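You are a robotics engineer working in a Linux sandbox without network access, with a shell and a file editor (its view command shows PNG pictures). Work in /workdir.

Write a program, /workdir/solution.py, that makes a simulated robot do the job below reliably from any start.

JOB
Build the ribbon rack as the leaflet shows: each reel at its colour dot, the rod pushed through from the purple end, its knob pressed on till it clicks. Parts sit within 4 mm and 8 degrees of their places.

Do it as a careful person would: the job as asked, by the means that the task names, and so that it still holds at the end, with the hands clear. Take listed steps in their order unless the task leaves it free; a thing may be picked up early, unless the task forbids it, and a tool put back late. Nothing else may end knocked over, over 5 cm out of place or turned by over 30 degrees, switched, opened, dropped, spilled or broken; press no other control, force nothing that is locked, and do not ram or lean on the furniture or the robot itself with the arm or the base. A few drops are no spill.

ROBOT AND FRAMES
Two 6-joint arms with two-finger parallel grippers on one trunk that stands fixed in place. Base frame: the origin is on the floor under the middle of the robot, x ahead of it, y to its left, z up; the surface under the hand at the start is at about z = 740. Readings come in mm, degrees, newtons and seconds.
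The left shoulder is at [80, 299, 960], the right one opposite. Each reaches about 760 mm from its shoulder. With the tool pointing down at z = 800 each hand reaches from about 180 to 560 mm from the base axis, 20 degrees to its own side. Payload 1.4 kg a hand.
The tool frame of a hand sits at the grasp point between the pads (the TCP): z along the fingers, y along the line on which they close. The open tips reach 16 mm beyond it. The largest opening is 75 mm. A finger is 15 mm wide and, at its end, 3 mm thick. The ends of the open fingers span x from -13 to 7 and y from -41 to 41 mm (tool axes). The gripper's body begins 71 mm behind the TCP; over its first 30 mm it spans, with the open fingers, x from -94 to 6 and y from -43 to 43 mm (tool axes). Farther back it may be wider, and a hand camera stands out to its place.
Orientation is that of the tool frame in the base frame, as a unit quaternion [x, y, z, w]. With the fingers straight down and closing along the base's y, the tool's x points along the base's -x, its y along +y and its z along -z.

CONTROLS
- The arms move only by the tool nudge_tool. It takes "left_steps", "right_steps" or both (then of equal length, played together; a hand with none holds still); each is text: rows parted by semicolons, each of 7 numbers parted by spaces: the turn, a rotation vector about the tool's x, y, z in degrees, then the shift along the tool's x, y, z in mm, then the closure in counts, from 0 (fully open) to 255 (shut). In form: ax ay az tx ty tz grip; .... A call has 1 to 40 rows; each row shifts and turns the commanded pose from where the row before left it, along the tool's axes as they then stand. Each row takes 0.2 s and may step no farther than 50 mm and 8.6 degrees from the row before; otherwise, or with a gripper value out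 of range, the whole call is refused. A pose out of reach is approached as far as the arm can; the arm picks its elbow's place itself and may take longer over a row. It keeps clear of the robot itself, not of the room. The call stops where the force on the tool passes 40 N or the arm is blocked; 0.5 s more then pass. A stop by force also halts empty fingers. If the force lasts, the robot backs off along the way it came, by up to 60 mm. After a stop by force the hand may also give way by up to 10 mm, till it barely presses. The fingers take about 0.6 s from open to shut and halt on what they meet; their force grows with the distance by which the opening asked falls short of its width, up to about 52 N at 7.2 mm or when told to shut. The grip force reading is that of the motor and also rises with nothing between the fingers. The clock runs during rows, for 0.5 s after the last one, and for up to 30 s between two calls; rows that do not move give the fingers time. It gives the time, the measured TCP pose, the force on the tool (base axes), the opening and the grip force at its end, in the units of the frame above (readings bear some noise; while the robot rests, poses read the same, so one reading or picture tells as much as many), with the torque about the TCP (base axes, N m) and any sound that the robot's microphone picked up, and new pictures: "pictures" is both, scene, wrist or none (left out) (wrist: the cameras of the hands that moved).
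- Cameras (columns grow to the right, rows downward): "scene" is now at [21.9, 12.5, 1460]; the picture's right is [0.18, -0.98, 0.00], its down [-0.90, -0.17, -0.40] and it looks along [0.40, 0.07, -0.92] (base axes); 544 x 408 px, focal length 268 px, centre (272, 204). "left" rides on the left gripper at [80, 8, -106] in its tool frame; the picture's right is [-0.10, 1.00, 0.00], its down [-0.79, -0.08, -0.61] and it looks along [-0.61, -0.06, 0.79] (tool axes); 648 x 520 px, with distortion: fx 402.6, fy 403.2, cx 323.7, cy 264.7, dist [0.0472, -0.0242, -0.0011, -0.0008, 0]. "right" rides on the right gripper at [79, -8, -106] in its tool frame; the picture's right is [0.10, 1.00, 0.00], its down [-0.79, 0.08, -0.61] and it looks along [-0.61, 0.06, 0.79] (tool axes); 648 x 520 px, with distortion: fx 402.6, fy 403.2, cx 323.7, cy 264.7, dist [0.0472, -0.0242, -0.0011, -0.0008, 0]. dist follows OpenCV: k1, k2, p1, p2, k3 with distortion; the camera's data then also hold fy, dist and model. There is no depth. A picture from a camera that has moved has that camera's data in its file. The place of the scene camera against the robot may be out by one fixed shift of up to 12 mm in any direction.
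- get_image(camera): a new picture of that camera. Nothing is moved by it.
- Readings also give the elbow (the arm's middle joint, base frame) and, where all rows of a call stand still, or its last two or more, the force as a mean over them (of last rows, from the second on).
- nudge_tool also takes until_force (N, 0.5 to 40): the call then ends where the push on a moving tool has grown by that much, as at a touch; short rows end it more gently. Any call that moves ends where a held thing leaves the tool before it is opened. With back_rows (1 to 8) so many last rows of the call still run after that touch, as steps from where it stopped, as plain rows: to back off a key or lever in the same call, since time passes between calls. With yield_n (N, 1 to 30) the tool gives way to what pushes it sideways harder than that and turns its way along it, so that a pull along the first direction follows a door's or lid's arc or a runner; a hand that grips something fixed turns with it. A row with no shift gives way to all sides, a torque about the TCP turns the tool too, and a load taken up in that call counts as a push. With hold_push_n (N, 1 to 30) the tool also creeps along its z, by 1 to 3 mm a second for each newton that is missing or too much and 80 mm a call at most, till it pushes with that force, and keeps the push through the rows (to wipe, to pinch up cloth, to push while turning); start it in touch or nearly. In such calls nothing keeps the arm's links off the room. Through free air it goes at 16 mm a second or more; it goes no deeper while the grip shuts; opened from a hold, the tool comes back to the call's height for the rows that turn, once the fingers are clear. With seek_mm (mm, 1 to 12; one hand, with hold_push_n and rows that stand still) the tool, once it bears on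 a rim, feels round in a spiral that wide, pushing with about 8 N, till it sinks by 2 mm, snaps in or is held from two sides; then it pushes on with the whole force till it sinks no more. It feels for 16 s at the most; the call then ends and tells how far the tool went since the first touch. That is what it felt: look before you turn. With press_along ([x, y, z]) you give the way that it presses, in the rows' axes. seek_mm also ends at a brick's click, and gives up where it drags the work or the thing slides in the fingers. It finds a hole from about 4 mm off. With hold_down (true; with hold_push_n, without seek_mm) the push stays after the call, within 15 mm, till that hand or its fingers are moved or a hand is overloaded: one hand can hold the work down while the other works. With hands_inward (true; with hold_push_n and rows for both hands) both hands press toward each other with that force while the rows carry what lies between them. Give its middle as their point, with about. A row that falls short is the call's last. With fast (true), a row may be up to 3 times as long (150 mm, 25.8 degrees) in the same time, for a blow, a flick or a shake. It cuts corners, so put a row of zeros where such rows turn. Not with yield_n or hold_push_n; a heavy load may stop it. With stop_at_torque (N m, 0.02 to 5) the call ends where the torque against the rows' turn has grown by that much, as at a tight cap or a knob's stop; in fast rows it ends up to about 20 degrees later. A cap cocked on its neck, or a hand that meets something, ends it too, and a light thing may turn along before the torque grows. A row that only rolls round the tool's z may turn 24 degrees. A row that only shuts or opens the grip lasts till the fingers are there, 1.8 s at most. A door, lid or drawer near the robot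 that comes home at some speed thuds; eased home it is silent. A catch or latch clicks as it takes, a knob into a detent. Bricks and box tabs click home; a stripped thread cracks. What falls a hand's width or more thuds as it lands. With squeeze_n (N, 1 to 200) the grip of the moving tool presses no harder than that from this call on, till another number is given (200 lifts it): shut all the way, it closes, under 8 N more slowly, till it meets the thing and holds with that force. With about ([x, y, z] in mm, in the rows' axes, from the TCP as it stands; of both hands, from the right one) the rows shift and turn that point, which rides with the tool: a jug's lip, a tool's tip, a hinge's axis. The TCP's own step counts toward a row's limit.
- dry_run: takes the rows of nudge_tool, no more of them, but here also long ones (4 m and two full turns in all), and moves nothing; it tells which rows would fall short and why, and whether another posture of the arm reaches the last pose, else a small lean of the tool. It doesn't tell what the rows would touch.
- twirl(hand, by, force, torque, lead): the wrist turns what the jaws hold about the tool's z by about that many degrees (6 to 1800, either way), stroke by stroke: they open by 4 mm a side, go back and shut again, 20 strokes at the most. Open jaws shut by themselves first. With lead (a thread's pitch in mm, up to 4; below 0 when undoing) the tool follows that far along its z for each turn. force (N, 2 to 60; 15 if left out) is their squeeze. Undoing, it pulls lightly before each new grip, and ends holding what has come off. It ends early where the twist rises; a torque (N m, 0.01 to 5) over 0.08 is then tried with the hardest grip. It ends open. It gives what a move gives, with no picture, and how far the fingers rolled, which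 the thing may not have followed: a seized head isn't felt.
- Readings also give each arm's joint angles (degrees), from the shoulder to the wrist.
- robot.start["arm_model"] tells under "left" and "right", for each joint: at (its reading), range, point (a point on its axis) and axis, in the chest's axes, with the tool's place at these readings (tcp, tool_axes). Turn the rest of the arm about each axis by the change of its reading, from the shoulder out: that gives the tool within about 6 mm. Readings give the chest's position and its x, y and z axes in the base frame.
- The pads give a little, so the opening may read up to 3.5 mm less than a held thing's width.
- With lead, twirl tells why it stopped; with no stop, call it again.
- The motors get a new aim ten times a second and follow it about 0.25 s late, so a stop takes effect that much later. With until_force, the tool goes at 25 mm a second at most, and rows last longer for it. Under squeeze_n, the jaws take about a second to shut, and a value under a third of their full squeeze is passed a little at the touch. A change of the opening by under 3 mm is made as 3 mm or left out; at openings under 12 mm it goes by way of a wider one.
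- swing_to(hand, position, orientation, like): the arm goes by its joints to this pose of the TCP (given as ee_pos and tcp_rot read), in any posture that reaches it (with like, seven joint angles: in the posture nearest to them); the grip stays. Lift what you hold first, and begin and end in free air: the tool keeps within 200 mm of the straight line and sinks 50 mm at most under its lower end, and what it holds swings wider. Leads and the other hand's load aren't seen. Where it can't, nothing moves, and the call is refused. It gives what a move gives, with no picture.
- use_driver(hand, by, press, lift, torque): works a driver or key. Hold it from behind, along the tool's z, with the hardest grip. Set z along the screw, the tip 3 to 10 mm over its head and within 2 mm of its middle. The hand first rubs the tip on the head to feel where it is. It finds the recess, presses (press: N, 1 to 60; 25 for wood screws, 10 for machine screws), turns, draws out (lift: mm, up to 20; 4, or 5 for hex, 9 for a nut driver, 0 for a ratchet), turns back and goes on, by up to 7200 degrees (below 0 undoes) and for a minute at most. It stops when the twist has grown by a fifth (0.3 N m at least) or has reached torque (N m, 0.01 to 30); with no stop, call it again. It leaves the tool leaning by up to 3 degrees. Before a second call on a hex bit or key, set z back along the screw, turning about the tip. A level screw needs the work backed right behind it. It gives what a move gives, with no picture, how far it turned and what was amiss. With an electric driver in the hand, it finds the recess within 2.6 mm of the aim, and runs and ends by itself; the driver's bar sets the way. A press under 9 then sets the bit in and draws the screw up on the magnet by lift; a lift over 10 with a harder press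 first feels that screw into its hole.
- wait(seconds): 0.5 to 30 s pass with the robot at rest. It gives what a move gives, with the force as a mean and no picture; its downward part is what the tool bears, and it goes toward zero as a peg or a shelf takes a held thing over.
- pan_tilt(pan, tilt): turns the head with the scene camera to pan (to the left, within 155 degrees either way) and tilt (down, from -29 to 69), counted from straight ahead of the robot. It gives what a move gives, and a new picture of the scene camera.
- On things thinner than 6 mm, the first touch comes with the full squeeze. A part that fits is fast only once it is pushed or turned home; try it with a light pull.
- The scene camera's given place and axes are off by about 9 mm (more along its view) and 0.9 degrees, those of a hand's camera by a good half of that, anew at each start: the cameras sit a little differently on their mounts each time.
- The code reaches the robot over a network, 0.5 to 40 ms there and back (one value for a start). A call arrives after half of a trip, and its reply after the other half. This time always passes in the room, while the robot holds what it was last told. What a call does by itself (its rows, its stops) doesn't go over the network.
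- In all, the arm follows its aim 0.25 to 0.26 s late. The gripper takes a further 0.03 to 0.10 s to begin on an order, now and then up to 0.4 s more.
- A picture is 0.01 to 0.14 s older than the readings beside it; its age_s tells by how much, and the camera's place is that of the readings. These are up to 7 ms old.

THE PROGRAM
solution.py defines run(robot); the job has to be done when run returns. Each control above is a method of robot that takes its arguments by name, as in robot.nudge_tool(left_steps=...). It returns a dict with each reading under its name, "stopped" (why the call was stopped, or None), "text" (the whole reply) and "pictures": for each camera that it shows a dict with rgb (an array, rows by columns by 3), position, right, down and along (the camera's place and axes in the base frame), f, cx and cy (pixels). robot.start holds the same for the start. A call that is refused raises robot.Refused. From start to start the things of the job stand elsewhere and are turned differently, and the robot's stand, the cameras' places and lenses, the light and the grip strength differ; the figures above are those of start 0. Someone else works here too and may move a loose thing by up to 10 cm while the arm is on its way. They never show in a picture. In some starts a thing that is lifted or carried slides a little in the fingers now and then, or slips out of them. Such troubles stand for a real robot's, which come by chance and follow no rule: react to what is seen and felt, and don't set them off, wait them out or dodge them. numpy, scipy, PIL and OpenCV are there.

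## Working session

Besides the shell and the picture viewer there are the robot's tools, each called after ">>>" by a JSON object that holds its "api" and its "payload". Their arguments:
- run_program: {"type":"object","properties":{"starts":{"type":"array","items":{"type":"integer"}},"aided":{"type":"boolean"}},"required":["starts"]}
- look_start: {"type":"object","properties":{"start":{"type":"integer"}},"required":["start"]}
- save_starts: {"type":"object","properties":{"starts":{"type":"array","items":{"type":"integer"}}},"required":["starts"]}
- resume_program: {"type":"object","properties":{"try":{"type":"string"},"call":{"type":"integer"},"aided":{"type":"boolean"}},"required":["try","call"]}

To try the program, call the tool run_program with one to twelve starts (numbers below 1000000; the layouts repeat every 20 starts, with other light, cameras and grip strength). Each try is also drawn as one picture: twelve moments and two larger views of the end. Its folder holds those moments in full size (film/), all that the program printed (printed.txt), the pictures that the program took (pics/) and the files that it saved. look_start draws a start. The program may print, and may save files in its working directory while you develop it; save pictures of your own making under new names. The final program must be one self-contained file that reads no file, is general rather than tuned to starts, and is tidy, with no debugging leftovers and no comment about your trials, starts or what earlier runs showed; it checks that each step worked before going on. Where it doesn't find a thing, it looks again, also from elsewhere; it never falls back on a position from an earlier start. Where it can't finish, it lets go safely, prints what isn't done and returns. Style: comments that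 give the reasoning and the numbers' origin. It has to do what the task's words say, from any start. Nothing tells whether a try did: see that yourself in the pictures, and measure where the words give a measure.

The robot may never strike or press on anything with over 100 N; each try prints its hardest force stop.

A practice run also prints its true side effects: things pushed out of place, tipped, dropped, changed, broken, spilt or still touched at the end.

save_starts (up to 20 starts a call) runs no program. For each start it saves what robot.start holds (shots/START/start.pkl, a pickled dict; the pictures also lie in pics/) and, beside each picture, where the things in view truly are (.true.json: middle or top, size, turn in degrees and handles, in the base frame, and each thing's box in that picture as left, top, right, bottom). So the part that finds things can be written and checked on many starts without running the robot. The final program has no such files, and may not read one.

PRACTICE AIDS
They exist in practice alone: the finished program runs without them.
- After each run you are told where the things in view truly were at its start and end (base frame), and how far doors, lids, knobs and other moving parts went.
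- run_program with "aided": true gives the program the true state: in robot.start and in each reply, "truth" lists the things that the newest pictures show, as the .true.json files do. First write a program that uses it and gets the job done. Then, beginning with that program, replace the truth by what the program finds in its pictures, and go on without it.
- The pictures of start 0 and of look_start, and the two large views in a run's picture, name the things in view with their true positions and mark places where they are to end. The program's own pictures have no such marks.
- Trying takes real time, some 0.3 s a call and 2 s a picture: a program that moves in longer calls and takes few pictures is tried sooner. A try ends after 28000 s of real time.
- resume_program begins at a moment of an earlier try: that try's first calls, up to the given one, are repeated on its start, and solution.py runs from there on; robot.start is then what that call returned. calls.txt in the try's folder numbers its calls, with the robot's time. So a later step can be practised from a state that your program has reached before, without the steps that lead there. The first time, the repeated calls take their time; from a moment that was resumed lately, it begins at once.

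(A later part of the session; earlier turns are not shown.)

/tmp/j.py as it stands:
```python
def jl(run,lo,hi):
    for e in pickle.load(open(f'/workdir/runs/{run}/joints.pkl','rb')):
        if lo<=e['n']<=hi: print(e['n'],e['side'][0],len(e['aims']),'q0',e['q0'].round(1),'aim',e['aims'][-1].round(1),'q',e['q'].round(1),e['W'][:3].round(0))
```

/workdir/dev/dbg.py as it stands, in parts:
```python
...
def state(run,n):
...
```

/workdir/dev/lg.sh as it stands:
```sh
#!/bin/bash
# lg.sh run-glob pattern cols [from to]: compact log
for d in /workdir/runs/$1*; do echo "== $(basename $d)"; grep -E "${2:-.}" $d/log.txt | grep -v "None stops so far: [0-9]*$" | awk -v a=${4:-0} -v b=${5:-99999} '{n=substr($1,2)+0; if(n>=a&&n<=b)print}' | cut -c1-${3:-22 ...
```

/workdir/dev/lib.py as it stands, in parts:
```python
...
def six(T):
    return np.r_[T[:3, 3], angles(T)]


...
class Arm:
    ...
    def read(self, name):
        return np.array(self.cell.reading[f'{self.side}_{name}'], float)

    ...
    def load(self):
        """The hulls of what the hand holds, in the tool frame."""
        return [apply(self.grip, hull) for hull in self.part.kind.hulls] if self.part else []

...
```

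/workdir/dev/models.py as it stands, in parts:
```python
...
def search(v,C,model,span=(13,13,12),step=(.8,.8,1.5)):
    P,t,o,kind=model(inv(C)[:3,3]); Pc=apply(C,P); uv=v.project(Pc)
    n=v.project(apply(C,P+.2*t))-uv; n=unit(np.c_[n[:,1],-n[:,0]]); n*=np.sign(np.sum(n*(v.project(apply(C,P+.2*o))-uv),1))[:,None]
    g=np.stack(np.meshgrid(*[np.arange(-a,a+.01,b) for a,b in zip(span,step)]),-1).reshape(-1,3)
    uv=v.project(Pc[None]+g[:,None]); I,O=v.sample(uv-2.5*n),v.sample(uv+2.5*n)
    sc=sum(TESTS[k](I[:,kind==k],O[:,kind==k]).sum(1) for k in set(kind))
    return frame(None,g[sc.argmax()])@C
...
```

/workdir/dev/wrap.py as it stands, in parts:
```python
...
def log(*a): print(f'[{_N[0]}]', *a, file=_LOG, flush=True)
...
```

```bash
cd /workdir; dev/lg.sh 035_start342 "." 190 905 1030 | head -100;  dev/lg.sh 035_start342 "." 190 335 470 | grep -v "   base" | head -70
```

```text
== 035_start342
[906] base [-0.66 0.64 -0.78 -0.16 0.04 0.49] 232 0.92
[907] base [-0.65 0.26 -0.23 -0.02 -0.04 0.14] 56 0.92
[907] rod [-0.7 -75.56 0.64 -0.06 0.34 -0.17] [-0.71 0.28 0.1] [-0.65 -0.42 0.98] [-1.49 0.17 -1.5]
[909] base [-0.22 0.02 -0.56 -0.19 0.09 0.33] 236 0.93
[910] base [0.2 0.34 -0.17 0.06 0.14 0.08] 65 0.92
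[910] rod [-0.52 -61.67 0.37 -0.25 0.09 -0.26] [-1.75 -1.65 -0.18] [-0.52 -0.34 0.99] [-1.46 0.29 -1.63]
[912] base [-0.28 -0.05 -0.37 -0.2 0.03 0.28] 237 0.94
[913] base [-0.27 0.37 -0.32 0.07 0.11 -0.03] 85 0.89
[913] rod [-0.02 -48.21 0.96 -0.32 -0.15 -0.24] [-1.79 -0.46 -0.39] [-0.94 -0.75 0.99] [-1.77 0.73 -1.88]
[915] base [0.11 -0.36 -0.17 -0.26 -0.05 0.28] 228 0.91
[916] base [-0.17 0.34 0.04 0.01 0.1 0.02] 103 0.84
[916] rod [-0.79 -36.17 1. -0.36 -0.27 -0.38] [-0.37 -1.21 0.41] [-1.3 -0.6 0.99] [-1.85 1.18 -1.9]
[918] base [0.36 -0.65 -0.09 -0.38 0.15 0.08] 207 0.84
[919] base [-0.9 0.08 -0.74 0.03 -0.25 0.4] 111 0.83
[919] rod [-0.5 -23.42 1.13 -0.24 -0.25 -0.39] [-0.97 -1.22 0.51] [-1.04 -0.73 0.99] [-2.6 1.45 -2.56]
[921] base [1.37 -1.08 0.37 -0.39 0.24 -0.34] 202 0.87
[922] base [-0.15 -0. 0.05 0.18 -0.18 0.08] 132 0.84
[922] rod [-0.27 -10.4 1.02 -0.48 -0.13 -0.05] [-1.75 -2.04 0.5] [-0.97 -0.85 0.99] [-2.48 1.27 -2.72]
[924] base [1.22 -0.57 0.7 -0.44 0.1 -0.09] 181 0.78
[925] base [-0.84 0.72 -0.01 0.06 -0.12 -0.08] 139 0.89
[925] rod [0.49 -1.35 1.49 -0.65 0.27 -0.31] [-1.16 -1.73 0.51] [-1.3 -1.35 1.] [-3.34 2.33 -2.56]
[925] base [2.01 -1.41 0.78 -0.52 0.15 -0.07] 179 0.77
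[925] stub [3.11 -2.97 0.01 0. -0. -0.] 16 0.8888888888888888
[929] base [1.61 -1.83 0.25 -0.51 -0.11 0.11] 221 0.96
[929] KNOB
[935] guess knob 0.5 [55, 1] [655.23 241.73 756.97 -0.05 0. -1.02]
[935] guess knob 0.52 [23, 25] [654.98 240.15 758.4 80.3 -47.52 -45.78]
[935] guess knob 0.5 [9, 46] [659.77 237. 758.22 -0.09 0. -1.16]
[935] guess knob 0.35 [6, 26] [661.65 236.75 759.8 39.01 -104.03 -104.84]
[935] guess knob 0.4 [45, 6] [653.72 241.39 760.82 -0. -0.02 178.91]
[935] guess knob 0.31 [24, 17] [654.52 241.4 758.58 -52.23 -90.78 90.61]
[935] guess knob 0.41 [19, 32] [660.18 236.83 757.84 -0. -0.02 178.8]
[935] guess knob 0.37 [16, 33] [660.4 237.02 759.15 -85.51 -32.17 30.35]
[935] tumbled knob 0.75 0.59 [51, 24] [655.55 237.65 755.37 -19. -8.26 176.85]
[935] tumbled knob 0.75 0.56 [49, 19] [655.47 237.61 755.37 -52.22 -8.81 168.17]
[935] tumbled knob 0.75 0.53 [48, 20] [655.29 237.82 755.67 7.62 -9.81 177.41]
[935] tumbled knob 0.74 0.61 [57, 19] [655.66 237.49 758.76 -9.91 0.79 -173.21]
[935] tumbled knob 0.74 0.46 [35, 22] [655.27 237.8 760.39 -6.83 0.14 -172.81]
[935] tumbled knob 0.74 0.42 [30, 22] [655.97 236.98 758.58 38.24 1.74 -166.29]
[935] found knob [128.25 160.72 -7.03 -9.64 0.25 -171.87]
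[948] saw ['knob'] [133.78 157.91 -6.38 -0.22 -0.15 1.42]
[951] saw ['knob', 'knob'] [132.16 159.54 -6.39 -0.22 -0.16 -4.58]
[954] saw ['knob', 'knob'] [131.64 161.46 -6.4 -0.22 -0.15 1.42]
[954] spots [array([-98., 105.]), array([-98., 45.]), array([-100., -25.]), array([22., 153.]), array([-96., -121.]), array([80., 133.])]
[954] turn left 0.0 21.2 8 [-100.12 102.92 -7.2 -0.22 -0.15 1.42] [0.26 -0. -0.97] [-0. 0.04 -1.]
[965] >> nudge_tool stopped in row 2 (left hand): the force on the tool passed its limit at 40 N (the readings are from after the stop); the commanded pose is now the measured one stopped 
[965] TROUBLE stopped in row 2 (left hand): the force on the tool passed its limit at 40 N (the readings are from after the stop); the commanded pose is now the measured one
[975] base [1.07 0.48 1.98 -0.06 -0. 0.1] 143 0.97
[975] KNOB
[981] guess knob 0.93 [58, 46] [660.71 237.01 758.19 -0.05 -0. 7.01]
[981] guess knob 0.64 [31, 27] [661.49 235.14 758.98 15.31 -124.36 -125.29]
[981] guess knob 0.96 [59, 45] [660.36 234.07 757.21 -0.12 -0.01 9.42]
[981] guess knob 0.63 [28, 30] [661.13 233.63 759.31 89.07 -15.6 -15.79]
[981] guess knob 0.75 [55, 37] [660.49 236.63 759.23 0. -0.03 -174.19]
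[981] guess knob 0.49 [38, 25] [661.11 236.14 757.69 -89.34 -10.88 3.23]
[981] guess knob 0.75 [57, 37] [659.52 233.56 758.18 0.01 -0.07 -170.64]
[981] guess knob 0.47 [28, 33] [659.92 233.47 758.34 -20.98 -116.49 116.65]
[981] found knob [131.22 157.73 -8.2 -0.3 -0.15 10.68]
[986] refine knob [0.57 1.18 -1.72 0. 0. -0.89] 40 0.93
[991] took knob 19.2 [-2.04 -0.69 -0.5 0.03 0.58 0.26]
[997] grip knob [0.04 0.13 -1.85 -0. -0. -0.] 24 0.89 SLID 8
[1006] base [-1.17 -0.53 -2.12 0.11 -0.07 -0.04] 131 0.68
[1009] took rod 20.4 [-0.47 -0.79 0.37 -0.2 -0.22 0.19]
[1010] base [0.17 -0.1 -0.93 -0.13 -0.46 0.05] 120 0.88
[1012] base [0.62 -0.2 0.24 -0.02 -0.06 -0.05] 127 0.88
[1021] base [-0.23 -0.35 -0.1 -0.05 0.13 -0.12] 142 0.89
[1029] aimed [-0.32 19.83 0.82 -0.91 -0.47 -0.43] [-0.02 0.54 0.74 0.2 0.62 -0.06]
[1030] touched [-2.05 13.83 0.88 -0.7 0.28 0.24] [0.2 2. -0.6] [-0.5 -1. 2.6]
== 035_start342
[344] base [0.74 -0.31 2.85 -0.13 -0.18 -0.22] 251 0.98
[349] saw ['knob'] [139.14 158.29 -7.6 -0.01 -0.01 -175.47]
[349] saw ['divider', 'divider', 'divider'] [15.03 -206.36 1.46 -0.6 15. 4.5]
[349] saw ['divider', 'divider', 'divider'] [24.85 -256.52 -2.53 -0. -0.01 -178.47]
[349] saw ['divider', 'divider', 'divider'] [-81.47 -260.53 2.97 -1.48 110.5 1.01]
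[349] PLATE 2
[355] guess divider 0.97 [91, 104] [541.44 -125.47 763.25 0.73 0.67 179.43]
[355] guess divider 0.57 [42, 51] [535.38 -127.88 767.49 -0.31 14.61 2.87]
[355] guess divider 0.98 [91, 88] [541.26 -125.09 764.73 0.69 -0.29 179.91]
[355] guess divider 0.65 [25, 85] [538.04 -124.94 769.45 0.26 110.18 -1.34]
[355] guess divider 0.71 [37, 70] [534.48 -125. 766.37 0.47 14.92 -0.01]
[355] found divider [22.14 -205.13 -2.54 -0.72 0.2 -178.57]
[359] refine divider [-2.59 -0.47 -0.48 -0.02 0.04 -1.94] 62 0.98
[364] took divider 5.6 [-0.28 0.24 -0.48 0.11 -0.49 0.44]
[373] base [-0.45 -1.31 -2.35 -0.28 -0.06 -0.16] 144 0.91
[373] base [-0.07 1.06 0.91 0.24 -0.07 0.12] 183 0.89
[373] grip divider [0.91 0.14 0.21 0.06 -0.1 -0.05] 106 0.91 106
[381] base [-0.99 0.37 -1.37 -0.07 0.16 0.01] 116 0.97
[384] base [-0.21 -0.35 0.06 0.01 -0.57 0.09] 129 0.9
[385] aimed ((0.0), (0.0)) [-0.04 -0.17 0.] 5.4 [0.29 0.35 -0.32] [-1.2 -1.1 -0.4]
[386] tap [-0.52 -0.44 -5.84] [-0.1 -0.4 0.7]
[388] base [0.21 0.31 0.53 0.08 0.23 -0.08] 119 0.79
[388] home [0.19 -0. 1.56 -0.29 0.02 0.1] [-0.5 1.7 3.5]
[393] base [0.3 0.2 0.07 -0.01 0.27 0.04] 107 0.97
[393] left divider [0.21 -0.08 1.02 -0.27 0.01 -0.05] 64 0.81
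[393] PLATE 2
[400] base [0.55 0.18 0.61 0.15 0.47 0.45] 99 1.0
[405] took divider 5.6 [-0.13 -0.15 0.99 -0.04 -0.14 -0.02]
[414] base [-0.38 1.6 0.13 0.27 0.03 -0.13] 163 0.95
[414] base [0.91 0.84 2.15 0.13 -0.09 -0.05] 223 0.99
[414] grip divider [0.42 -0.03 1.3 -0.05 -0.21 -0.03] 99 0.96 99
[422] base [0.5 -0.47 -0.16 -0.09 -0.03 -0.] 155 0.99
[424] base [-0.01 0.26 -0.11 0.03 0.01 0.08] 164 0.98
[426] aimed ((0.0), (0.0)) [-0.07 -0.1 0.] 6.1 [-0.21 -0.31 -0.25] [-0.1 -0.8 -0.2]
[427] tap [-0.17 -0.08 -5.82] [0.1 0. 0.6]
[429] base [-0.22 -0.53 0.13 -0.13 -0.01 0.07] 165 0.96
[429] home [0.03 0.25 1.11 0.02 0.09 -0.12] [-1.1 -0.6 6.9]
[434] base [0.28 -0.27 0.45 -0.03 -0.03 -0.19] 151 0.99
[434] left divider [0.24 0.3 0.79 -0.06 0.02 -0.13] 65 0.83
[434] PLATE 3
[443] guess divider 0.21 [34, 0] [428.66 -166.1 770.1 0.09 110.34 0.22]
[443] guess divider 0.19 [32, 8] [449.83 -157.48 750.44 58.99 -80.29 -75.29]
[443] guess divider 0.57 [22, 69] [434.8 -174.89 768.5 0.29 15.12 -1.38]
[443] guess divider 0.48 [12, 66] [436.08 -174.36 769.24 0.78 110.36 -2.2]
[443] guess divider 0.56 [20, 74] [439.9 -174.93 763.64 -0.11 -0.21 178.73]
[443] tumbled divider 0.92 0.96 [76, 78] [446.09 -174.1 774.94 -91.89 -3.06 152.52]
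[443] tumbled divider 0.91 0.96 [78, 77] [446.49 -175.05 775.62 -95.46 1.02 151.41]
[443] tumbled divider 0.91 0.96 [78, 77] [446.49 -175.03 775.5 -95.26 1.07 151.67]
[443] tumbled divider 0.9 0.94 [74, 76] [446.36 -174.17 775.23 2.02 -63.67 -2.28]
[443] tumbled divider 0.89 0.96 [78, 77] [446.52 -175.04 775.56 -95.59 1.11 151.39]
[443] tumbled divider 0.85 0.86 [66, 72] [446.9 -174.86 775.4 -1.95 -68.85 -2.09]
[443] found divider [-72. -256.74 11.01 -96.26 -0.15 151.97]
[448] saw ['blue reel', 'blue reel'] [36.69 285.92 12.14 0.35 -0.01 -172.82]
[448] saw ['rod', 'rod'] [137.37 -26.03 2.51 0.01 -0.23 0.69]
[448] saw ['divider', 'divider'] [22.28 -258.39 0.02 0.36 0.01 -178.82]
[448] saw ['yellow reel', 'yellow reel'] [31.13 218.84 12.11 0.31 -0.06 -155.82]
[448] saw ['red reel', 'red reel'] [-69.15 225.83 11.71 0.33 -0.03 -164.82]
[448] saw ['purple reel', 'purple reel'] [-70.23 179.56 11.7 -0.36 -0.02 178.18]
[451] saw ['rod', 'rod'] [134.34 -25.08 2.49 0.01 -0.23 0.23]
[451] saw ['knob'] [134.11 157.81 -4.48 0. -0.23 1.18]
[456] saw ['knob'] [141.02 158.09 -4.46 0.35 -0.01 -172.82]
[456] saw ['divider', 'divider', 'divider'] [16.22 -256.76 3.99 -0.15 14.77 1.17]
[456] saw ['divider', 'divider', 'divider'] [-81.19 -258.57 5.1 -1.13 110.27 0.79]
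[459] spots [array([-98., -118.]), array([-100., -56.]), array([-100., 10.]), array([106., -214.]), array([122., -284.]), array([-98., 82.])]
[459] pass right 6 8 [430. 0. 898. 5.46 -54.22 -62.37] [-0.1 0. -1.]
[468] took divider 5.4 [0.97 -0.11 -0.22 -0.01 -0.08 -0.05]
```

```bash
cd /workdir; cat dev/src/5_find.py
```

```text
# ---------------------------------------------------------------- finding things

def grown(mask, pixels):
    return cv2.dilate(mask, np.ones((2 * pixels + 1,) * 2, np.uint8))


def middle_of(mask):
    m = cv2.moments(mask)
    return np.array([m['m10'], m['m01']]) / max(m['m00'], 1)


def blobs(view, colours):
    """Patches of these colours. Each limit lies about midway between the colours that it parts."""
    rgb = cv2.GaussianBlur(view.rgb, (0, 0), .8)
    r, y = redness(rgb), yellowness(rgb)
    masks = {'red': (r > .7) & (abs(y) < .35), 'yellow': y > 1, 'green': (r < -.3) & (y > .15),
             'blue': (y < -.3) & (r < 0), 'purple': (y < -.35) & (r > .15),
             'wood': (woodiness(rgb) > .7) & (y > .12)}
    for colour in colours:
        mask = cv2.morphologyEx(masks[colour] * view.free, cv2.MORPH_OPEN, np.ones((3, 3), np.uint8))
        for contour in cv2.findContours(mask, cv2.RETR_EXTERNAL, cv2.CHAIN_APPROX_SIMPLE)[0]:
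            if cv2.contourArea(contour) > 15:
                yield colour, cv2.drawContours(np.zeros_like(mask), [contour], 0, 1, cv2.FILLED)


def overlap(view, blob, hulls, T):
    """How well these bodies cover the blob, from 0 to 1; what the view hides doesn't count."""
    mask = view.paint(hulls, T) & view.free
    return cv2.countNonZero(mask & blob) / cv2.countNonZero(mask | blob)


def lay_over(view, blob, kind, rest):
    """The part at rest in this way, set and turned to cover the blob best, and their overlap."""
    middle, hulls = middle_of(blob), kind.seen(rest)[1]
    centre = np.vstack(hulls).mean(0)
    z = apply(rest, centre)[2]
    spot = view.at_height(middle, z)[0]

    def laid(yaw):
        T = turn(yaw * Z) @ rest
        T = shift(spot - apply(T, centre)) @ T
        T = shift(spot - view.at_height(middle_of(view.paint(hulls, T)), z)[0]) @ T
        return overlap(view, blob, hulls, T), yaw, T

    yaws = range(0, 360, 20)
    if kind is ROD:       # so thin a thing overlaps only when it lies along the blob
        along = cv2.fitLine(cv2.findNonZero(blob), cv2.DIST_L2, 0, .01, .01)[:2, 0]
        way = view.at_height(middle + 9 * along, z)[0] - spot
        yaws = np.degrees(np.arctan2(-way[0], way[1])) + np.array([0, 180])
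    _, yaw, _ = max(map(laid, yaws))
    share, _, T = max(laid(yaw + more) for more in range(-12, 13, 3))
    return share, Part(kind, T)


def sightings(view, kinds, rack):
    """For each blob, the parts that it may be, best first. Wood has to show as a whole, and as it
    can't be told from the rack, the rack is masked."""
    edge, bare = grown(1 - view.free, 2), view.without(rack)
    edge[[0, -1]] = edge[:, [0, -1]] = 1
    # The leaflet's drawings look much like the parts. But the mat is greener than paper, and what
    # has rolled off it is nearer than the leaflet, which stands 230 mm or more behind the base.
    mat = (yellowness(view.rgb) - redness(view.rgb) > .1) & (redness(view.rgb) < .05) | (bare.free < view.free)
    for colour in {kind.colour.split()[-1] for kind in kinds}:
        seen = bare if colour == 'wood' else view
        for _, blob in blobs(seen, [colour]):
            inside = view.rgb[blob > 0]
            if len(inside) < 150 or colour == 'wood' and (blob & edge).any():      # a knob covers over 400 pixels
                continue
            shade = 'pale ' if np.median(yellowness(inside) - redness(inside)) > .04 else 'dark '
            rolled_off = (colour != 'wood' or shade == 'dark ') and (
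                view.at_height(middle_of(blob), BOARD_Z)[0, 0] < rack[0][:, 0].mean() + 230)
            if mat[grown(blob, 9) > grown(blob, 4)].mean() < .35 and not rolled_off:
                continue
            laid = [lay_over(seen, blob, kind, rest) for kind in kinds for rest in kind.rests
                    if kind.colour in (colour, shade + colour)]
            laid.sort(key=lambda each: -each[0])
            if laid and laid[0][0] > .45:
                yield [part for share, part in laid if share > max(.45, laid[0][0] - .12)]


def at_rest(view, T, z):
    """A quarter pixel of blur passes for 3 mm of distance, so the height that a part rests at is
    surer than what its size tells: within 7 mm, T is slid to z along the line of sight."""
    ray, rise = T[:3, 3] - view.pose[:3, 3], z - T[2, 3]
    return shift(ray * rise / ray[2]) @ T if abs(rise) < 7 else T


def fit_each(views, shape, T, spread):
    """A pose has to hold in all views, but for the shift that the arm's own error explains.
    Gives each view's fit, the count of all, and their share."""
    fits = [Fit([(view, shape)], T, spread, (6, 3, 2)) for view in views]
    count = sum(fit.count for fit in fits)
    return fits, count, count / max(30, sum(fit.shown for fit in fits))


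def resting(views, kind, guesses):
    """Of guesses at one of the part's usual rests, each from one view, the best: pose, count and share."""
    best = None, 0, 0
    for view, rest in guesses:
        shape, spin = kind.seen(rest)[0], .01 if kind.round else 2
        T = Fit([(view, shape)], rest, (4, 4, 4, 1, spin, 6), (6, 3, 2)).pose
        fits, count, share = fit_each(views, shape, T, (2, 2, 2, .5, spin / 4, 1))
        log('    guess', kind.name, round(share, 2), [fit.count for fit in fits], six(T))
        if share > best[2]:
            poses = [at_rest(other, fit.pose, rest[2, 3]) for other, fit in zip(views, fits)]
            best = between(poses[0], poses[-1], .5), count, share
    return best


def attitudes(kind):
    """Turns about 20 degrees apart, with the axes spread over the sphere by the golden angle."""
    n = np.arange(100 if kind is KNOB else 50)      # the others are the same on both faces
    return [turn(yaw * Z) @ turn(up * X) @ turn(spin * Y)
            for yaw, up in zip(137.5 * n, np.degrees(np.arcsin(.99 - n / 50)))
            for spin in range(0, 360, 360 if kind.round else 20)]


def tumbled(views, kind, near, guesses, others):
    """Like resting, for a part that has fallen and may lie or lean in any way. It is set where the
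    lines of sight to its blobs meet, and then shifted and turned till it covers them best."""
    centre, size = np.vstack(kind.hulls).mean(0), np.ptp(np.vstack(kind.hulls), axis=0).max()
    patches, planes, through = [], [], []
    for view in views:
        view = view.without(others) if 'wood' in kind.colour else view
        about = view.paint([near + box(*[(-size / 2, size / 2)] * 2, (-10, 10))])
        found = [blob for _, blob in blobs(view, kind.colour.split()[-1:])]
        blob = max(found, key=lambda blob: (blob & about).sum(), default=None)
        if blob is not None and (blob & about).sum() > 100:
            patches.append((view, blob))
            ray = view.rays(middle_of(blob))[0]
            planes.append(np.eye(3) - np.outer(ray, ray))
            through.append(planes[-1] @ view.pose[:3, 3])
    if len(patches) < 2:
        return None, 0, 0

    def cover(T):
        sunk = max(0, BOARD_Z - 2 - Part(kind, T).bottom())
        return np.mean([overlap(view, blob, kind.hulls, T) for view, blob in patches]) - .02 * sunk

    def climb(T):
        best, degrees = cover(T), 100 / size      # the turn that moves its ends by about 1 mm
        for step in 4, 4, 4, 2, 2, 2, 1, 1, .5:
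            for x in step * np.r_[np.eye(6), -np.eye(6)] * np.repeat([1, degrees], 3):
                moved = T @ shift(centre) @ twist(x) @ shift(-centre)
                if (covered := cover(moved)) > best:
                    best, T = covered, moved
        return best, T

    spot = np.linalg.solve(sum(planes), sum(through))
    starts = [] if kind is ROD else [shift(spot) @ R @ shift(-centre) for R in attitudes(kind)]
    starts = sorted(starts, key=cover)[-14:] + [T for _, T in guesses]
    climbed = sorted(map(climb, starts), key=lambda each: -each[0])[:6]
    best = None, 0, 0
    for covered, T in climbed:
        if covered > max(.55, climbed[0][0] - .08):
            spin = .01 if kind.round else 1
            T = Fit([(view, kind.shape) for view in views], T, (2, 2, 2, 3, 3 * spin, 3), (5, 3)).pose
            fits, count, share = fit_each(views, kind.shape, T, (1.5, 1.5, 1.5, 1, spin, 1))
            log('    tumbled', kind.name, round(covered, 2), round(share, 2), [fit.count for fit in fits], six(T))
            if count > best[1]:
                best = between(fits[0].pose, fits[-1].pose, .5), count, share
    return best


def make_out(views, seen, rack, others):
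    """A part that was seen from afar as these close views show it, or None. At a usual rest about
    90 % of its outline fits; a part that has tumbled can pass for that to 75 %."""
    kind, near = seen.kind, seen.middle()
    guesses = [(view, part.pose) for view in views for parts in sightings(view, [kind], rack)
               for part in parts if norm(part.middle() - near) < (60 if kind in REELS.values() else 30)]
    guesses = guesses or [(view, seen.pose) for view in views]      # it may touch another of its colour
    if kind is KNOB:      # its two ends differ too little for the blob to tell
        guesses += [(view, T @ turn(180 * Z)) for view, T in guesses]
    pose, count, share = resting(views, kind, guesses)
    if share < .85:
        fallen = tumbled(views, kind, near, guesses, rack + others)
        if fallen[1] > 1.1 * count or share < .6:
            pose, count, share = fallen
    return Part(kind, pose) if share > .45 else None


def bases_from_dots(view):
    """Rough poses of the base, one for each row of dots in the right order and at the right pitch."""
    dots = []
    for colour, blob in blobs(view, DOT_Y):
        uv = middle_of(blob)
        p, du, dv = view.at_height(uv + np.array([[0, 0], [1, 0], [0, 1]]), BOARD_Z + BASE_HEIGHT)
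        if 50 < blob.sum() * abs(np.cross(du - p, dv - p)[2]) < 300:     # a dot covers 150 mm2
            dots.append((DOT_Y[colour], uv, p))
    rows = {}
    for y1, _, p1 in dots:
        for y2, _, p2 in dots:
            if y2 < y1 and abs(norm(p1 - p2) / (y1 - y2) - 1) < .25:
                way = (p1 - p2) / (y1 - y2)
                row = tuple(i for i, (y, _, p) in enumerate(dots) if norm(p2 + way * (y - y2) - p) < 6)
                rows[row] = frame(np.array([np.cross(unit(way), Z), unit(way), Z]).T, p2 - way * y2)
    for row in sorted(rows, key=len, reverse=True)[:3]:
        T = rows[row] @ shift(-DOT_X * X)
        P, uv = [[DOT_X, dots[i][0], 0] for i in row], [dots[i][1] for i in row]
        x = least_squares(lambda x: np.r_[(view.project(T @ twist(x), P) - uv).ravel(),
                                          x / [15, 15, 15, 2, 2, 5]], np.zeros(6), loss='soft_l1').x
        yield T @ twist(x)


def bare_base(view):
    """The pose of the empty base, wherever it is in the view, or None."""
    for guess in bases_from_dots(view):
        fit = Fit([(view, base_shape)], guess, (20, 20, 20, 5, 5, 5), (20, 12, 6, 3, 2))
        if fit.share > .6 and fit.count > 150 and fit.pose[2, 2] > .96:
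            return fit.pose
    return None
```

```bash
cd /workdir; dev/py <<'P'
exec(open('/tmp/j.py').read())
V=load('035_start342'); print([n for n in V if 925<n<990])
jl('035_start342',929,935); jl('035_start342',955,972)
for n in 929,935,981:
    j=state('035_start342',n); print(six(j.base), j.left.offsets, j.left.moved)
P
python dev/v.py 035_start342 2 1 932 935 978 981
```

```text
[929, 932, 935, 945, 948, 951, 954, 975, 978, 981, 986]
931 l 10 q0 [  7.3  23.1  89.1  62.7  76.  -49. ] aim [  5.3  61.4  38.1  63.3  84.8 -66.8] q [  5.5  60.5  38.   66.4  85.2 -66.8] [0. 0. 1.]
934 l 17 q0 [  5.5  60.5  38.   66.4  85.2 -66.8] aim [ 8.1 57.6 44.1 55.7 94.2 10.4] q [ 7.8 59.1 43.8 58.8 94.6  9.5] [ 3. -0. -1.]
955 l 2 q0 [-1.2 43.6 44.9 77.8 91.3  1.1] aim [-1.2 41.7 49.1 72.1 89.7  1.6] q [-1.2 43.6 45.1 77.5 91.3  1.1] [-0.  0. -0.]
957 l 9 q0 [-1.2 43.6 45.1 77.5 91.3  1.1] aim [ 2.9 55.9 47.2 52.9 91.9  5.7] q [ 2.7 55.7 46.9 57.1 92.5  5.1] [-1.  0. -0.]
959 l 21 q0 [ 2.7 55.7 46.9 57.1 92.5  5.1] aim [  2.2  60.2  41.9  55.6  90.6 101. ] q [  1.8  60.8  42.5  58.3  91.8 100. ] [ 1.  1. -0.]
960 l 7 q0 [  1.8  60.8  42.5  58.3  91.8 100. ] aim [  2.3  75.   26.6  64.2  91.  101.4] q [  1.9  72.2  31.2  64.8  91.9 100.6] [-0.  0. -1.]
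961 l 3 q0 [  1.9  72.2  31.2  64.8  91.9 100.6] aim [  2.5  70.8  37.8  58.2  91.1 101. ] q [  2.   68.5  43.9  58.   92.1 100.5] [-2.  1. -0.]
962 l 2 q0 [  2.   68.5  43.9  58.   92.1 100.5] aim [  2.1  70.8  41.   56.3  91.2 101. ] q [  1.8  68.1  44.8  57.2  92.2 100.5] [0. 0. 0.]
963 l 2 q0 [  1.8  68.1  44.8  57.2  92.2 100.5] aim [  1.9  70.3  40.3  55.4  90.4 101. ] q [  1.7  68.4  44.4  57.1  91.9 100.6] [-1.  0. -0.]
964 l 4 q0 [  1.7  68.4  44.4  57.1  91.9 100.6] aim [  1.9  78.3  30.3  59.2  90.9 100.6] q [  1.6  73.   37.1  57.7  91.7 100.5] [-0. -0.  2.]
965 l 2 q0 [  1.6  73.   37.1  57.7  91.7 100.5] aim [  1.7  76.4  36.1  55.8  90.7 101. ] q [  1.5  71.4  43.3  51.1  91.5 100.7] [-1.  0. -0.]
967 l 2 q0 [  1.5  71.4  43.3  51.1  91.5 100.6] aim [  1.7  74.8  40.3  51.2  90.4 101.1] q [  1.5  71.5  42.8  51.3  91.5 100.6] [-1. -0.  1.]
968 l 8 q0 [  1.5  71.5  42.8  51.3  91.5 100.6] aim [  1.7  74.6  20.8  71.5  90.4 101.1] q [  1.6  72.5  22.9  72.7  91.5 100.6] [ 2. -0.  0.]
969 l 2 q0 [  1.6  72.5  22.9  72.7  91.5 100.6] aim [  1.7  74.6  20.8  71.5  90.4 101.1] q [  1.6  73.7  20.1  73.4  91.5 100.6] [ 2.  0. -0.]
970 r 2 q0 [-20.6   0.5 113.6  67.6  91.1 -20.9] aim [-20.6  -0.1 113.3  68.   91.4 -20.8] q [-20.6   0.5 113.6  67.6  91.1 -20.9] [-0. -0.  0.]
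971 r 2 q0 [-20.6   0.5 113.6  67.6  91.1 -20.9] aim [-20.6  -0.1 113.3  68.   91.4 -20.8] q [-20.6   0.5 113.6  67.6  91.1 -20.9] [ 1. -0. -1.]
972 l 4 q0 [  1.6  73.7  20.5  73.4  91.5 100.6] aim [  1.8  61.1  41.7  57.2  91.3 101.1] q [  1.7  58.4  42.1  57.5  92.2 100.6] [-1.  1. -0.]
[523.55  80.6  765.13   0.22   0.15  -1.42] [ 0.26 -1.15 -0.88 -4.1  -1.47 -2.52] [-0.01  1.36  0.06]
[523.55  80.6  765.13   0.22   0.15  -1.42] [ 0.26 -1.15 -0.88 -4.1  -1.47 -2.52] [-0.01  1.36  0.06]
[524.64  81.04 767.11   0.16   0.15  -1.33] [ 0.26 -1.15 -0.88 -4.1  -1.47 -2.52] [-0.01  1.36  0.06]
```

View /workdir/pics/a.png

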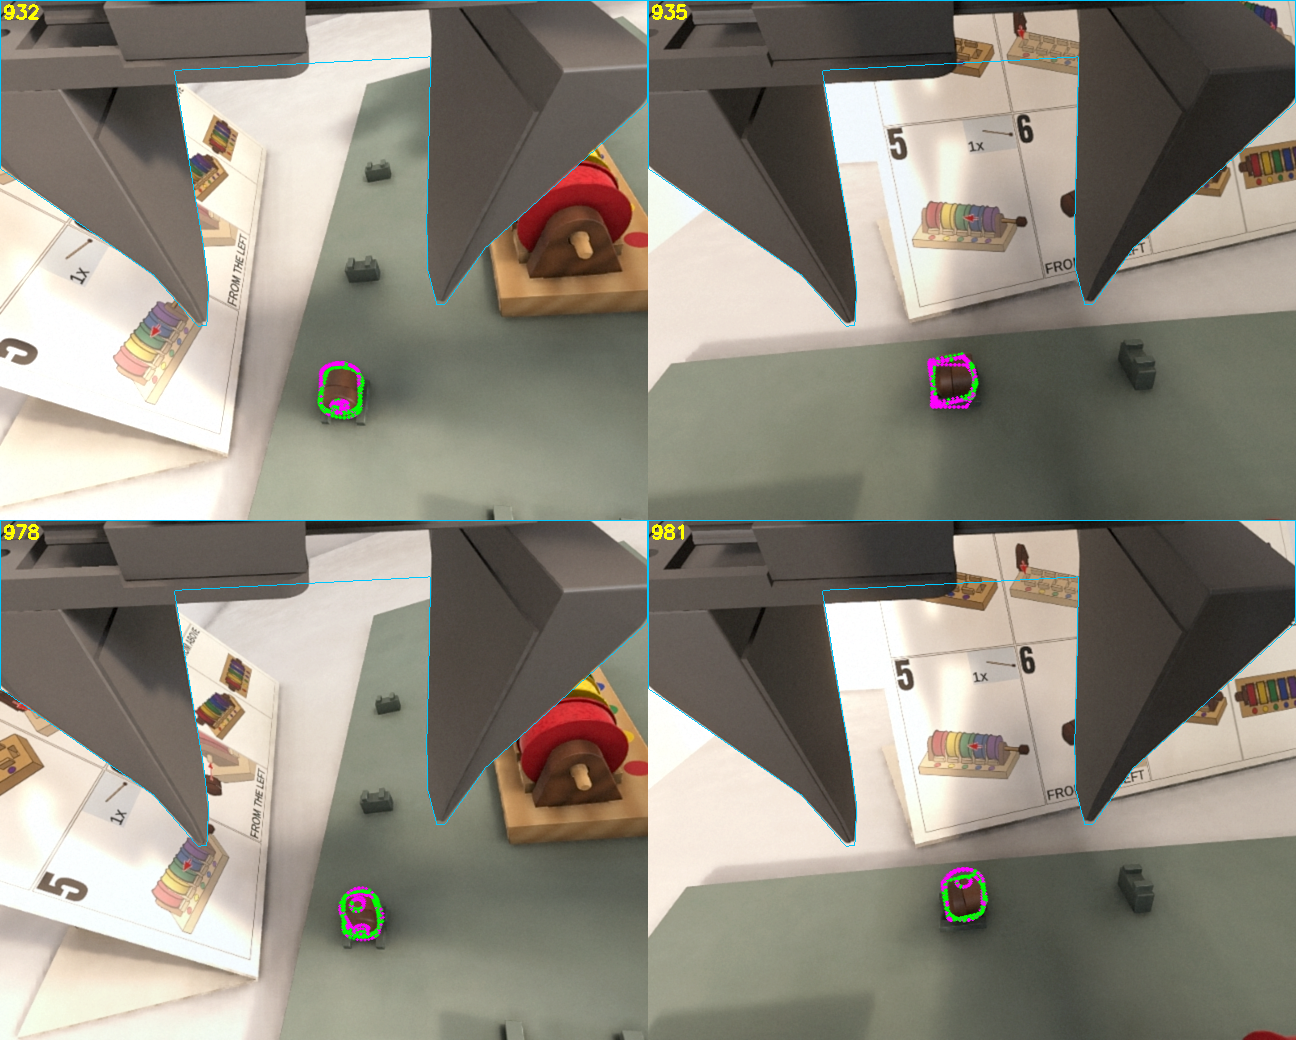

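```bash
cd /workdir; sed -n 95,221p dev/src/2_vision.py; grep -c "tumbled" runs/0{30,33,34,35}*/log.txt | grep -v ":0"
```

```text
    glare = ramp(c[..., 0], 235, 248)     # in bright light pale wood clips to yellow or white
    return np.maximum(ramp(r, .03, .12) * ramp(r, .9, .75) * ramp(y, .05, .15), glare) * ramp(y, .95, .8)


def hue_step(a, b):
    return np.hypot(redness(a) - redness(b), yellowness(a) - yellowness(b))


# How well the colours inside (i) and outside (o) suit an edge of each kind, from 0 to 1. A ramp
# begins above what grain or a shadow's edge gives, and ends at the contrast of a clear edge.
WOOD, PALE, DARK, BRIGHT, SLOT, DOT, REEL, FINGER, HOLE = range(9)
SUITS = {
    WOOD: lambda i, o: np.maximum(ramp(warmth(i) - warmth(o), .04, .2),
                                  ramp(hue_step(i, o), .4, .6) * woodiness(i)),
    PALE: lambda i, o: np.maximum(SUITS[WOOD](i, o), ramp(light(i) - light(o), .05, .25)
                                  * woodiness(i) * (1 - .5 * woodiness(o))),
    DARK: lambda i, o: np.maximum(SUITS[WOOD](i, o), ramp(light(o) - light(i), .2, .5) * woodiness(i)),
    BRIGHT: lambda i, o: ramp(light(i) - light(o), .03, .25) * woodiness(i),
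    SLOT: lambda i, o: ramp(light(o) - light(i), .03, .25) * ramp(warmth(i), .2, .35),
    DOT: lambda i, o: ramp(hue_step(i, o), .1, .25) * ramp(light(i) - light(o), -1.2, -.9),
    REEL: lambda i, o: np.maximum(ramp(chroma(i), .25, .45) * ramp(hue_step(i, o), .15, .35),
                                  ramp(chroma(i), .08, .2) * ramp(light(o) - light(i), .3, .7) * .6),
    FINGER: lambda i, o: (ramp(chroma(i), .35, .2) * ramp(light(i), 5.1, 4.8)
                          * ramp(abs(light(o) - light(i)) + 2 * hue_step(i, o), .05, .4)),
    HOLE: lambda i, o: ramp(abs(light(o) - light(i)) + hue_step(i, o), .03, .2),
}


def suits(kind, inner, outer):
    out = np.zeros(inner.shape[:-1])
    for k in np.unique(kind):
        out[kind == k] = SUITS[k](inner[kind == k], outer[kind == k])
    return out


def outline_in(view, T, shape):
    """The shape's edge points, their pixels, their outward normals there, and their kinds."""
    P, along, outward, kind = shape(view.eye(T))
    uv = view.project(T, P)
    n = unit((view.project(T, P + .2 * along) - uv)[:, ::-1] * [1, -1])
    n *= np.where(np.sum(n * (view.project(T, P + .2 * outward) - uv), 1) < 0, -1, 1)[:, None]
    return P, uv, n, kind


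def find_edges(view, T, shape, reach):
    """Looks across the expected outline, reach pixels either way, for the best edge. Gives the
    points that show, their edges' pixels, the normals and the scores. It samples each half pixel
    on a strip 5 pixels wide, and reads the colours 2 and 3 pixels off the edge, beyond its blur."""
    P, uv, n, kind = outline_in(view, T, shape)
    s = np.arange(-reach - 3, reach + 3.01, .5)
    across = uv[:, None] + s[:, None] * n[:, None]
    along = (n[:, ::-1] * [1, -1])[:, None]
    strip = np.mean([view.sample(across + k * along) for k in range(-2, 3)], 0)
    slope = norm(strip[:, 2:] - strip[:, :-2])[:, 4:-4]
    before, here, after = slope[:, :-2], slope[:, 1:-1], slope[:, 2:]
    m, s = here.shape[1], s[6:-6]
    inner = (strip[:, :m] + strip[:, 2:m + 2]) / 2
    outer = (strip[:, 10:m + 10] + strip[:, 12:m + 12]) / 2
    score = ((here >= before) & (here > after)) * suits(kind, inner, outer)
    score *= np.sqrt(ramp(here / (inner + outer + 1).mean(-1), .015, .15))
    score *= 1 - .5 * (s / reach) ** 2
    best = np.arange(len(uv)), score.argmax(1)
    a, b, c = before[best], here[best], after[best]
    offset = s[best[1]] + np.clip(.25 * (a - c) / np.minimum(a - 2 * b + c, -1e-6), -.5, .5)    # a parabola's peak
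    seen = view.shows(uv)
    return P[seen], (uv + offset[:, None] * n)[seen], n[seen], score[best][seen]


SMALL_STEPS = [twist(x) for x in .01 * np.eye(6)]


class Fit:
    """Fits a thing's pose to its edges; sights are pairs of a view and a shape.

    spread is how far the pose may lie from prior (3 x mm, 3 x degrees, in the thing's axes);
    it settles what the views leave open. The edges are sought within each of reaches in turn,
    and stray ones weigh less and less. Afterwards count is the number of outline points that
    lie within a pixel of an edge, and share their part of all those that are shown."""

    def __init__(self, sights, T, spread, reaches=(8, 5, 3, 2), prior=None):
        prior, spread = T if prior is None else prior, np.array(spread, float)
        for reach in reaches:
            edges = [find_edges(view, T, shape, reach) for view, shape in sights]
            score = np.concatenate([e[3] for e in edges])

            def misses(T):
                return np.concatenate([np.sum((view.project(T, P) - uv) * n, 1)
                                       for (view, _), (P, uv, n, _) in zip(sights, edges)])

            for i in range(3):
                miss = misses(T)
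                J = np.array([misses(T @ step) - miss for step in SMALL_STEPS]).T / .01
                w = score / (1 + (miss / max(.6, reach / (1.5 + i))) ** 2) ** 2 / (1 + reach / 4) ** 2
                H = J.T @ (J * w[:, None]) + np.diag(spread ** -2)
                pull = J.T @ (w * miss) + six(inv(prior) @ T) / spread ** 2
                T = T @ twist(-np.linalg.solve(H, pull))
        self.pose = T
        self.count = int(np.sum((abs(misses(T)) < 1) & (score > .15)))
        self.shown = len(score)
        self.share = self.count / max(1, self.shown)


def grid(*spans):
    """All combinations of values from -a to a in steps of b, for each (a, b)."""
    axes = [np.arange(-a, a + .01, b) for a, b in spans]
    return np.stack(np.meshgrid(*axes), -1).reshape(-1, len(spans))


def best_of(sights, T, poses):
    """Of poses near T, the one whose outline suits the pictures best."""
    total = 0
    for view, shape in sights:
        P, _, n, kind = outline_in(view, T, shape)
        uv = view.project(np.eye(4), np.einsum('kij,pj->pki', poses[:, :3, :3], P) + poses[:, :3, 3])
        score = suits(kind, view.sample(uv - 2.5 * n[:, None]), view.sample(uv + 2.5 * n[:, None]))
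        total = total + (score * view.shows(uv)).sum(0)
    return poses[np.argmax(total)]


def best_shift(sights, T, *spans):
    """The best pose on a grid of shifts along the first camera's axes."""
    steps = grid(*spans) @ sights[0][0].pose[:3, :3].T
    poses = np.tile(T, (len(steps), 1, 1))
    poses[:, :3, 3] += steps
    return best_of(sights, T, poses)


runs/030_start301/log.txt:6
runs/030_start303/log.txt:15
runs/030_start305/log.txt:12
runs/030_start308/log.txt:12
runs/030_start309/log.txt:1
runs/030_start311/log.txt:6
runs/033_start323/log.txt:10
runs/034_start313/log.txt:5
runs/034_start316/log.txt:6
runs/034_start317/log.txt:6
runs/034_start319/log.txt:6
runs/034_start322/log.txt:5
runs/034_start326/log.txt:6
runs/034_start329/log.txt:16
runs/034_start334/log.txt:6
runs/035_start340/log.txt:28
runs/035_start341/log.txt:34
runs/035_start342/log.txt:12
runs/035_start343/log.txt:6
runs/035_start346/log.txt:6
runs/035_start347/log.txt:16
runs/035_start350/log.txt:4
```

```bash
cd /workdir; dev/py <<'P'
import os
for d in sorted(glob.glob('runs/03[0345]_*')):
    run=os.path.basename(d)
    L=open(d+'/log.txt').read().split('\n')
    ns=sorted({int(re.match(r'\[(\d+)',l)[1]) for l in L if ' tumbled ' in l})
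    for n in ns:
        ls=[l for l in L if l.startswith(f'[{n}]')]
        g=[re.search(r'guess (.*?) ([\d\.]+) (\[.*?\])',l).groups() for l in ls if ' guess ' in l]
        t=[re.search(r'tumbled (.*?) [\d\.]+ ([\d\.]+) (\[.*?\])',l).groups() for l in ls if ' tumbled ' in l]
        f=[l for l in ls if 'found' in l]
        print(run,n,max(g,key=lambda x:float(x[1])),max(t,key=lambda x:float(x[1]))[1:],[x.split('] ',1)[1] for x in f])
P
```

```text
030_start301 463 ('purple reel', '0.79', '[83, 66]') ('0.81', '[87, 66]') ['found purple reel [-68.95 180.67  12.29  -0.1   -0.07 179.8 ]']
030_start303 65 ('end plate', '0.83', '[64, 74]') ('0.78', '[65, 74]') ['found end plate [ -79.97 -255.46   -2.39    0.21    0.87    0.92]']
030_start303 176 ('end plate', '0.02', '[0, 4]') ('0.04', '[5, 3]') []
030_start303 187 ('end plate', '0.83', '[62, 76]') ('0.78', '[59, 107]') ['found end plate [  19.32 -307.36   -2.22    1.37    0.53 -178.72]']
030_start303 722 ('rod', '0.85', '[120, 136, 121]') ('0.85', '[120, 134, 123]') ['found rod [133.46 -30.6   -0.69   0.14   0.04   0.55]']
030_start305 519 ('blue reel', '0.84', '[84, 60]') ('0.83', '[83, 59]') ['found blue reel [ 34.75 283.66  12.03  -0.6   -1.23 179.97]']
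030_start305 560 ('green reel', '0.85', '[77, 69]') ('0.8', '[77, 60]') ['found green reel [-69.03 284.66  11.53  -0.53  -0.17 179.84]']
030_start308 188 ('end plate', '0.85', '[67, 73]') ('0.78', '[61, 97]') ['found end plate [  20.72 -307.09   -0.64    0.35   -0.59    1.76]']
030_start308 469 ('blue reel', '0.8', '[84, 56]') ('0.83', '[86, 58]') ['found blue reel [  31.4   282.72   12.03    0.34    0.61 -179.71]']
030_start309 1440 ('rod', '0.68', '[137, 78]') ('0.66', '[128, 79]') ['found rod [-107.48  -95.42    0.2     0.5     0.03   23.25]']
030_start311 815 ('knob', '0.6', '[54, 10]') ('0.64', '[56, 14]') ['found knob [139.41 155.9   -5.86   2.47  27.59  -1.69]']
033_start323 433 ('divider', '0.84', '[47, 106]') ('1.0', '[84, 96]') ['found divider [ -97.15 -123.41   -3.43   -0.6    -0.98  178.21]']
033_start323 490 ('divider', '0.69', '[28, 97]') ('0.97', '[95, 101]') ['found divider [ -70.3  -229.44   21.42 -145.7     1.92  105.09]']
034_start313 65 ('end plate', '0.82', '[64, 72]') ('0.77', '[60, 104]') ['found end plate [ -80.59 -255.41   -0.84    0.55   -0.37    0.83]']
034_start316 608 ('blue reel', '0.82', '[81, 61]') ('0.81', '[84, 59]') ['found blue reel [ 31.84 284.38  12.92  -0.33  -0.91 179.89]']
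034_start317 268 ('divider', '0.83', '[74, 60, 53]') ('0.98', '[73, 78, 81]') ['found divider [ -38.03 -126.68   -5.14    0.39   -0.38   -0.27]']
034_start319 65 ('end plate', '0.73', '[57, 69]') ('0.6', '[41, 61]') ['found end plate [ -78.22 -256.34   -1.5    -0.6    -0.83 -177.03]']
034_start322 546 ('divider', '0.82', '[62, 62]') ('0.86', '[61, 92]') ['found divider [  19.82 -258.35   -0.31   -0.45   -0.59   -0.49]']
034_start326 505 ('blue reel', '0.78', '[84, 54]') ('0.78', '[81, 54]') ['found blue reel [  30.5   280.97   12.25    0.18    0.87 -179.84]']
034_start329 327 ('divider', '0.82', '[53, 80]') ('0.81', '[61, 102]') ['found divider [ -78.37 -204.21   -0.95    0.76    0.8  -178.99]']
034_start329 413 ('divider', '0.83', '[71, 57]') ('0.78', '[61, 69]') ['found divider [  21.91 -207.24    0.81    0.68   -0.91 -179.65]']
034_start329 505 ('blue reel', '0.85', '[84, 62]') ('0.84', '[87, 57]') ['found blue reel [  26.98  285.89   14.92    0.58    1.04 -179.8 ]']
034_start334 500 ('blue reel', '0.84', '[87, 57]') ('0.84', '[87, 57]') ['found blue reel [  32.24  281.07   12.37    0.11    0.92 -179.84]']
035_start340 68 ('end plate', '0.84', '[69, 71]') ('0.75', '[56, 71]') ['found end plate [ -80.5  -255.69   -1.5     0.4    -0.8  -178.21]']
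035_start340 371 ('divider', '0.76', '[58, 60]') ('0.94', '[83, 75]') ['found divider [ 119.04 -220.81   -6.02   -0.3    -0.31  -43.79]']
035_start340 517 ('purple reel', '0.82', '[87, 57]') ('0.84', '[91, 59]') ['found purple reel [ -69.24  180.61   11.78   -0.08   -0.54 -179.91]']
035_start340 588 ('blue reel', '0.83', '[85, 60]') ('0.83', '[85, 58]') ['found blue reel [  33.52  282.89   12.36    0.28    0.23 -179.3 ]']
035_start340 644 ('green reel', '0.85', '[84, 67]') ('0.83', '[79, 63]') ['found green reel [ -70.77  282.72   12.53    0.31    0.69 -179.95]']
035_start341 315 ('divider', '0.83', '[47, 101]') ('0.82', '[60, 77]') ['found divider [ -80.28 -204.86   -1.61   -0.59    1.45 -179.14]']
035_start341 361 ('divider', '0.8', '[51, 75]') ('0.78', '[45, 109]') ['found divider [  21.45 -254.78   -3.03   -2.9     0.63 -179.15]']
035_start341 448 ('purple reel', '0.84', '[91, 61]') ('0.79', '[85, 60]') ['found purple reel [-70.33 180.51  11.07  -0.09   0.78 179.96]']
035_start341 487 ('blue reel', '0.77', '[76, 56]') ('0.79', '[80, 56]') ['found blue reel [  30.08  283.69   13.73    0.31    1.24 -179.56]']
035_start341 530 ('green reel', '0.82', '[78, 64]') ('0.78', '[74, 61]') ['found green reel [-72.12 283.2   13.15  -0.29  -0.26 179.94]']
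035_start341 741 ('knob', '0.69', '[24, 51]') ('0.54', '[49, 21]') ['found knob [136.87 158.23  -7.37  -0.4   -0.04   0.44]']
035_start342 443 ('divider', '0.57', '[22, 69]') ('0.96', '[76, 78]') ['found divider [ -72.   -256.74   11.01  -96.26   -0.15  151.97]']
035_start342 935 ('knob', '0.52', '[23, 25]') ('0.61', '[57, 19]') ['found knob [ 128.25  160.72   -7.03   -9.64    0.25 -171.87]']
035_start343 517 ('blue reel', '0.82', '[92, 59]') ('0.79', '[93, 52]') ['found blue reel [  34.18  281.59   11.48    0.06    0.04 -179.82]']
035_start346 541 ('blue reel', '0.84', '[90, 57]') ('0.83', '[87, 58]') ['found blue reel [ 34.24 282.75  11.38  -0.33  -0.66 179.94]']
035_start347 196 ('end plate', '0.84', '[59, 93]') ('0.74', '[50, 86]') ['found end plate [  22.95 -307.3     0.11    1.15   -0.48 -179.01]']
035_start347 326 ('divider', '0.79', '[45, 88]') ('0.79', '[58, 72]') ['found divider [  23.44 -257.2    -0.46    0.14    0.88 -177.87]']
035_start347 384 ('divider', '0.81', '[52, 71]') ('0.82', '[49, 115]') ['found divider [  24.01 -206.37   -2.51    1.98   -0.5  -179.35]']
035_start350 305 ('divider', '0.84', '[56, 84]') ('0.82', '[54, 86]') ['found divider [ -78.01 -203.49   -2.81    3.04    0.36 -179.84]']
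```

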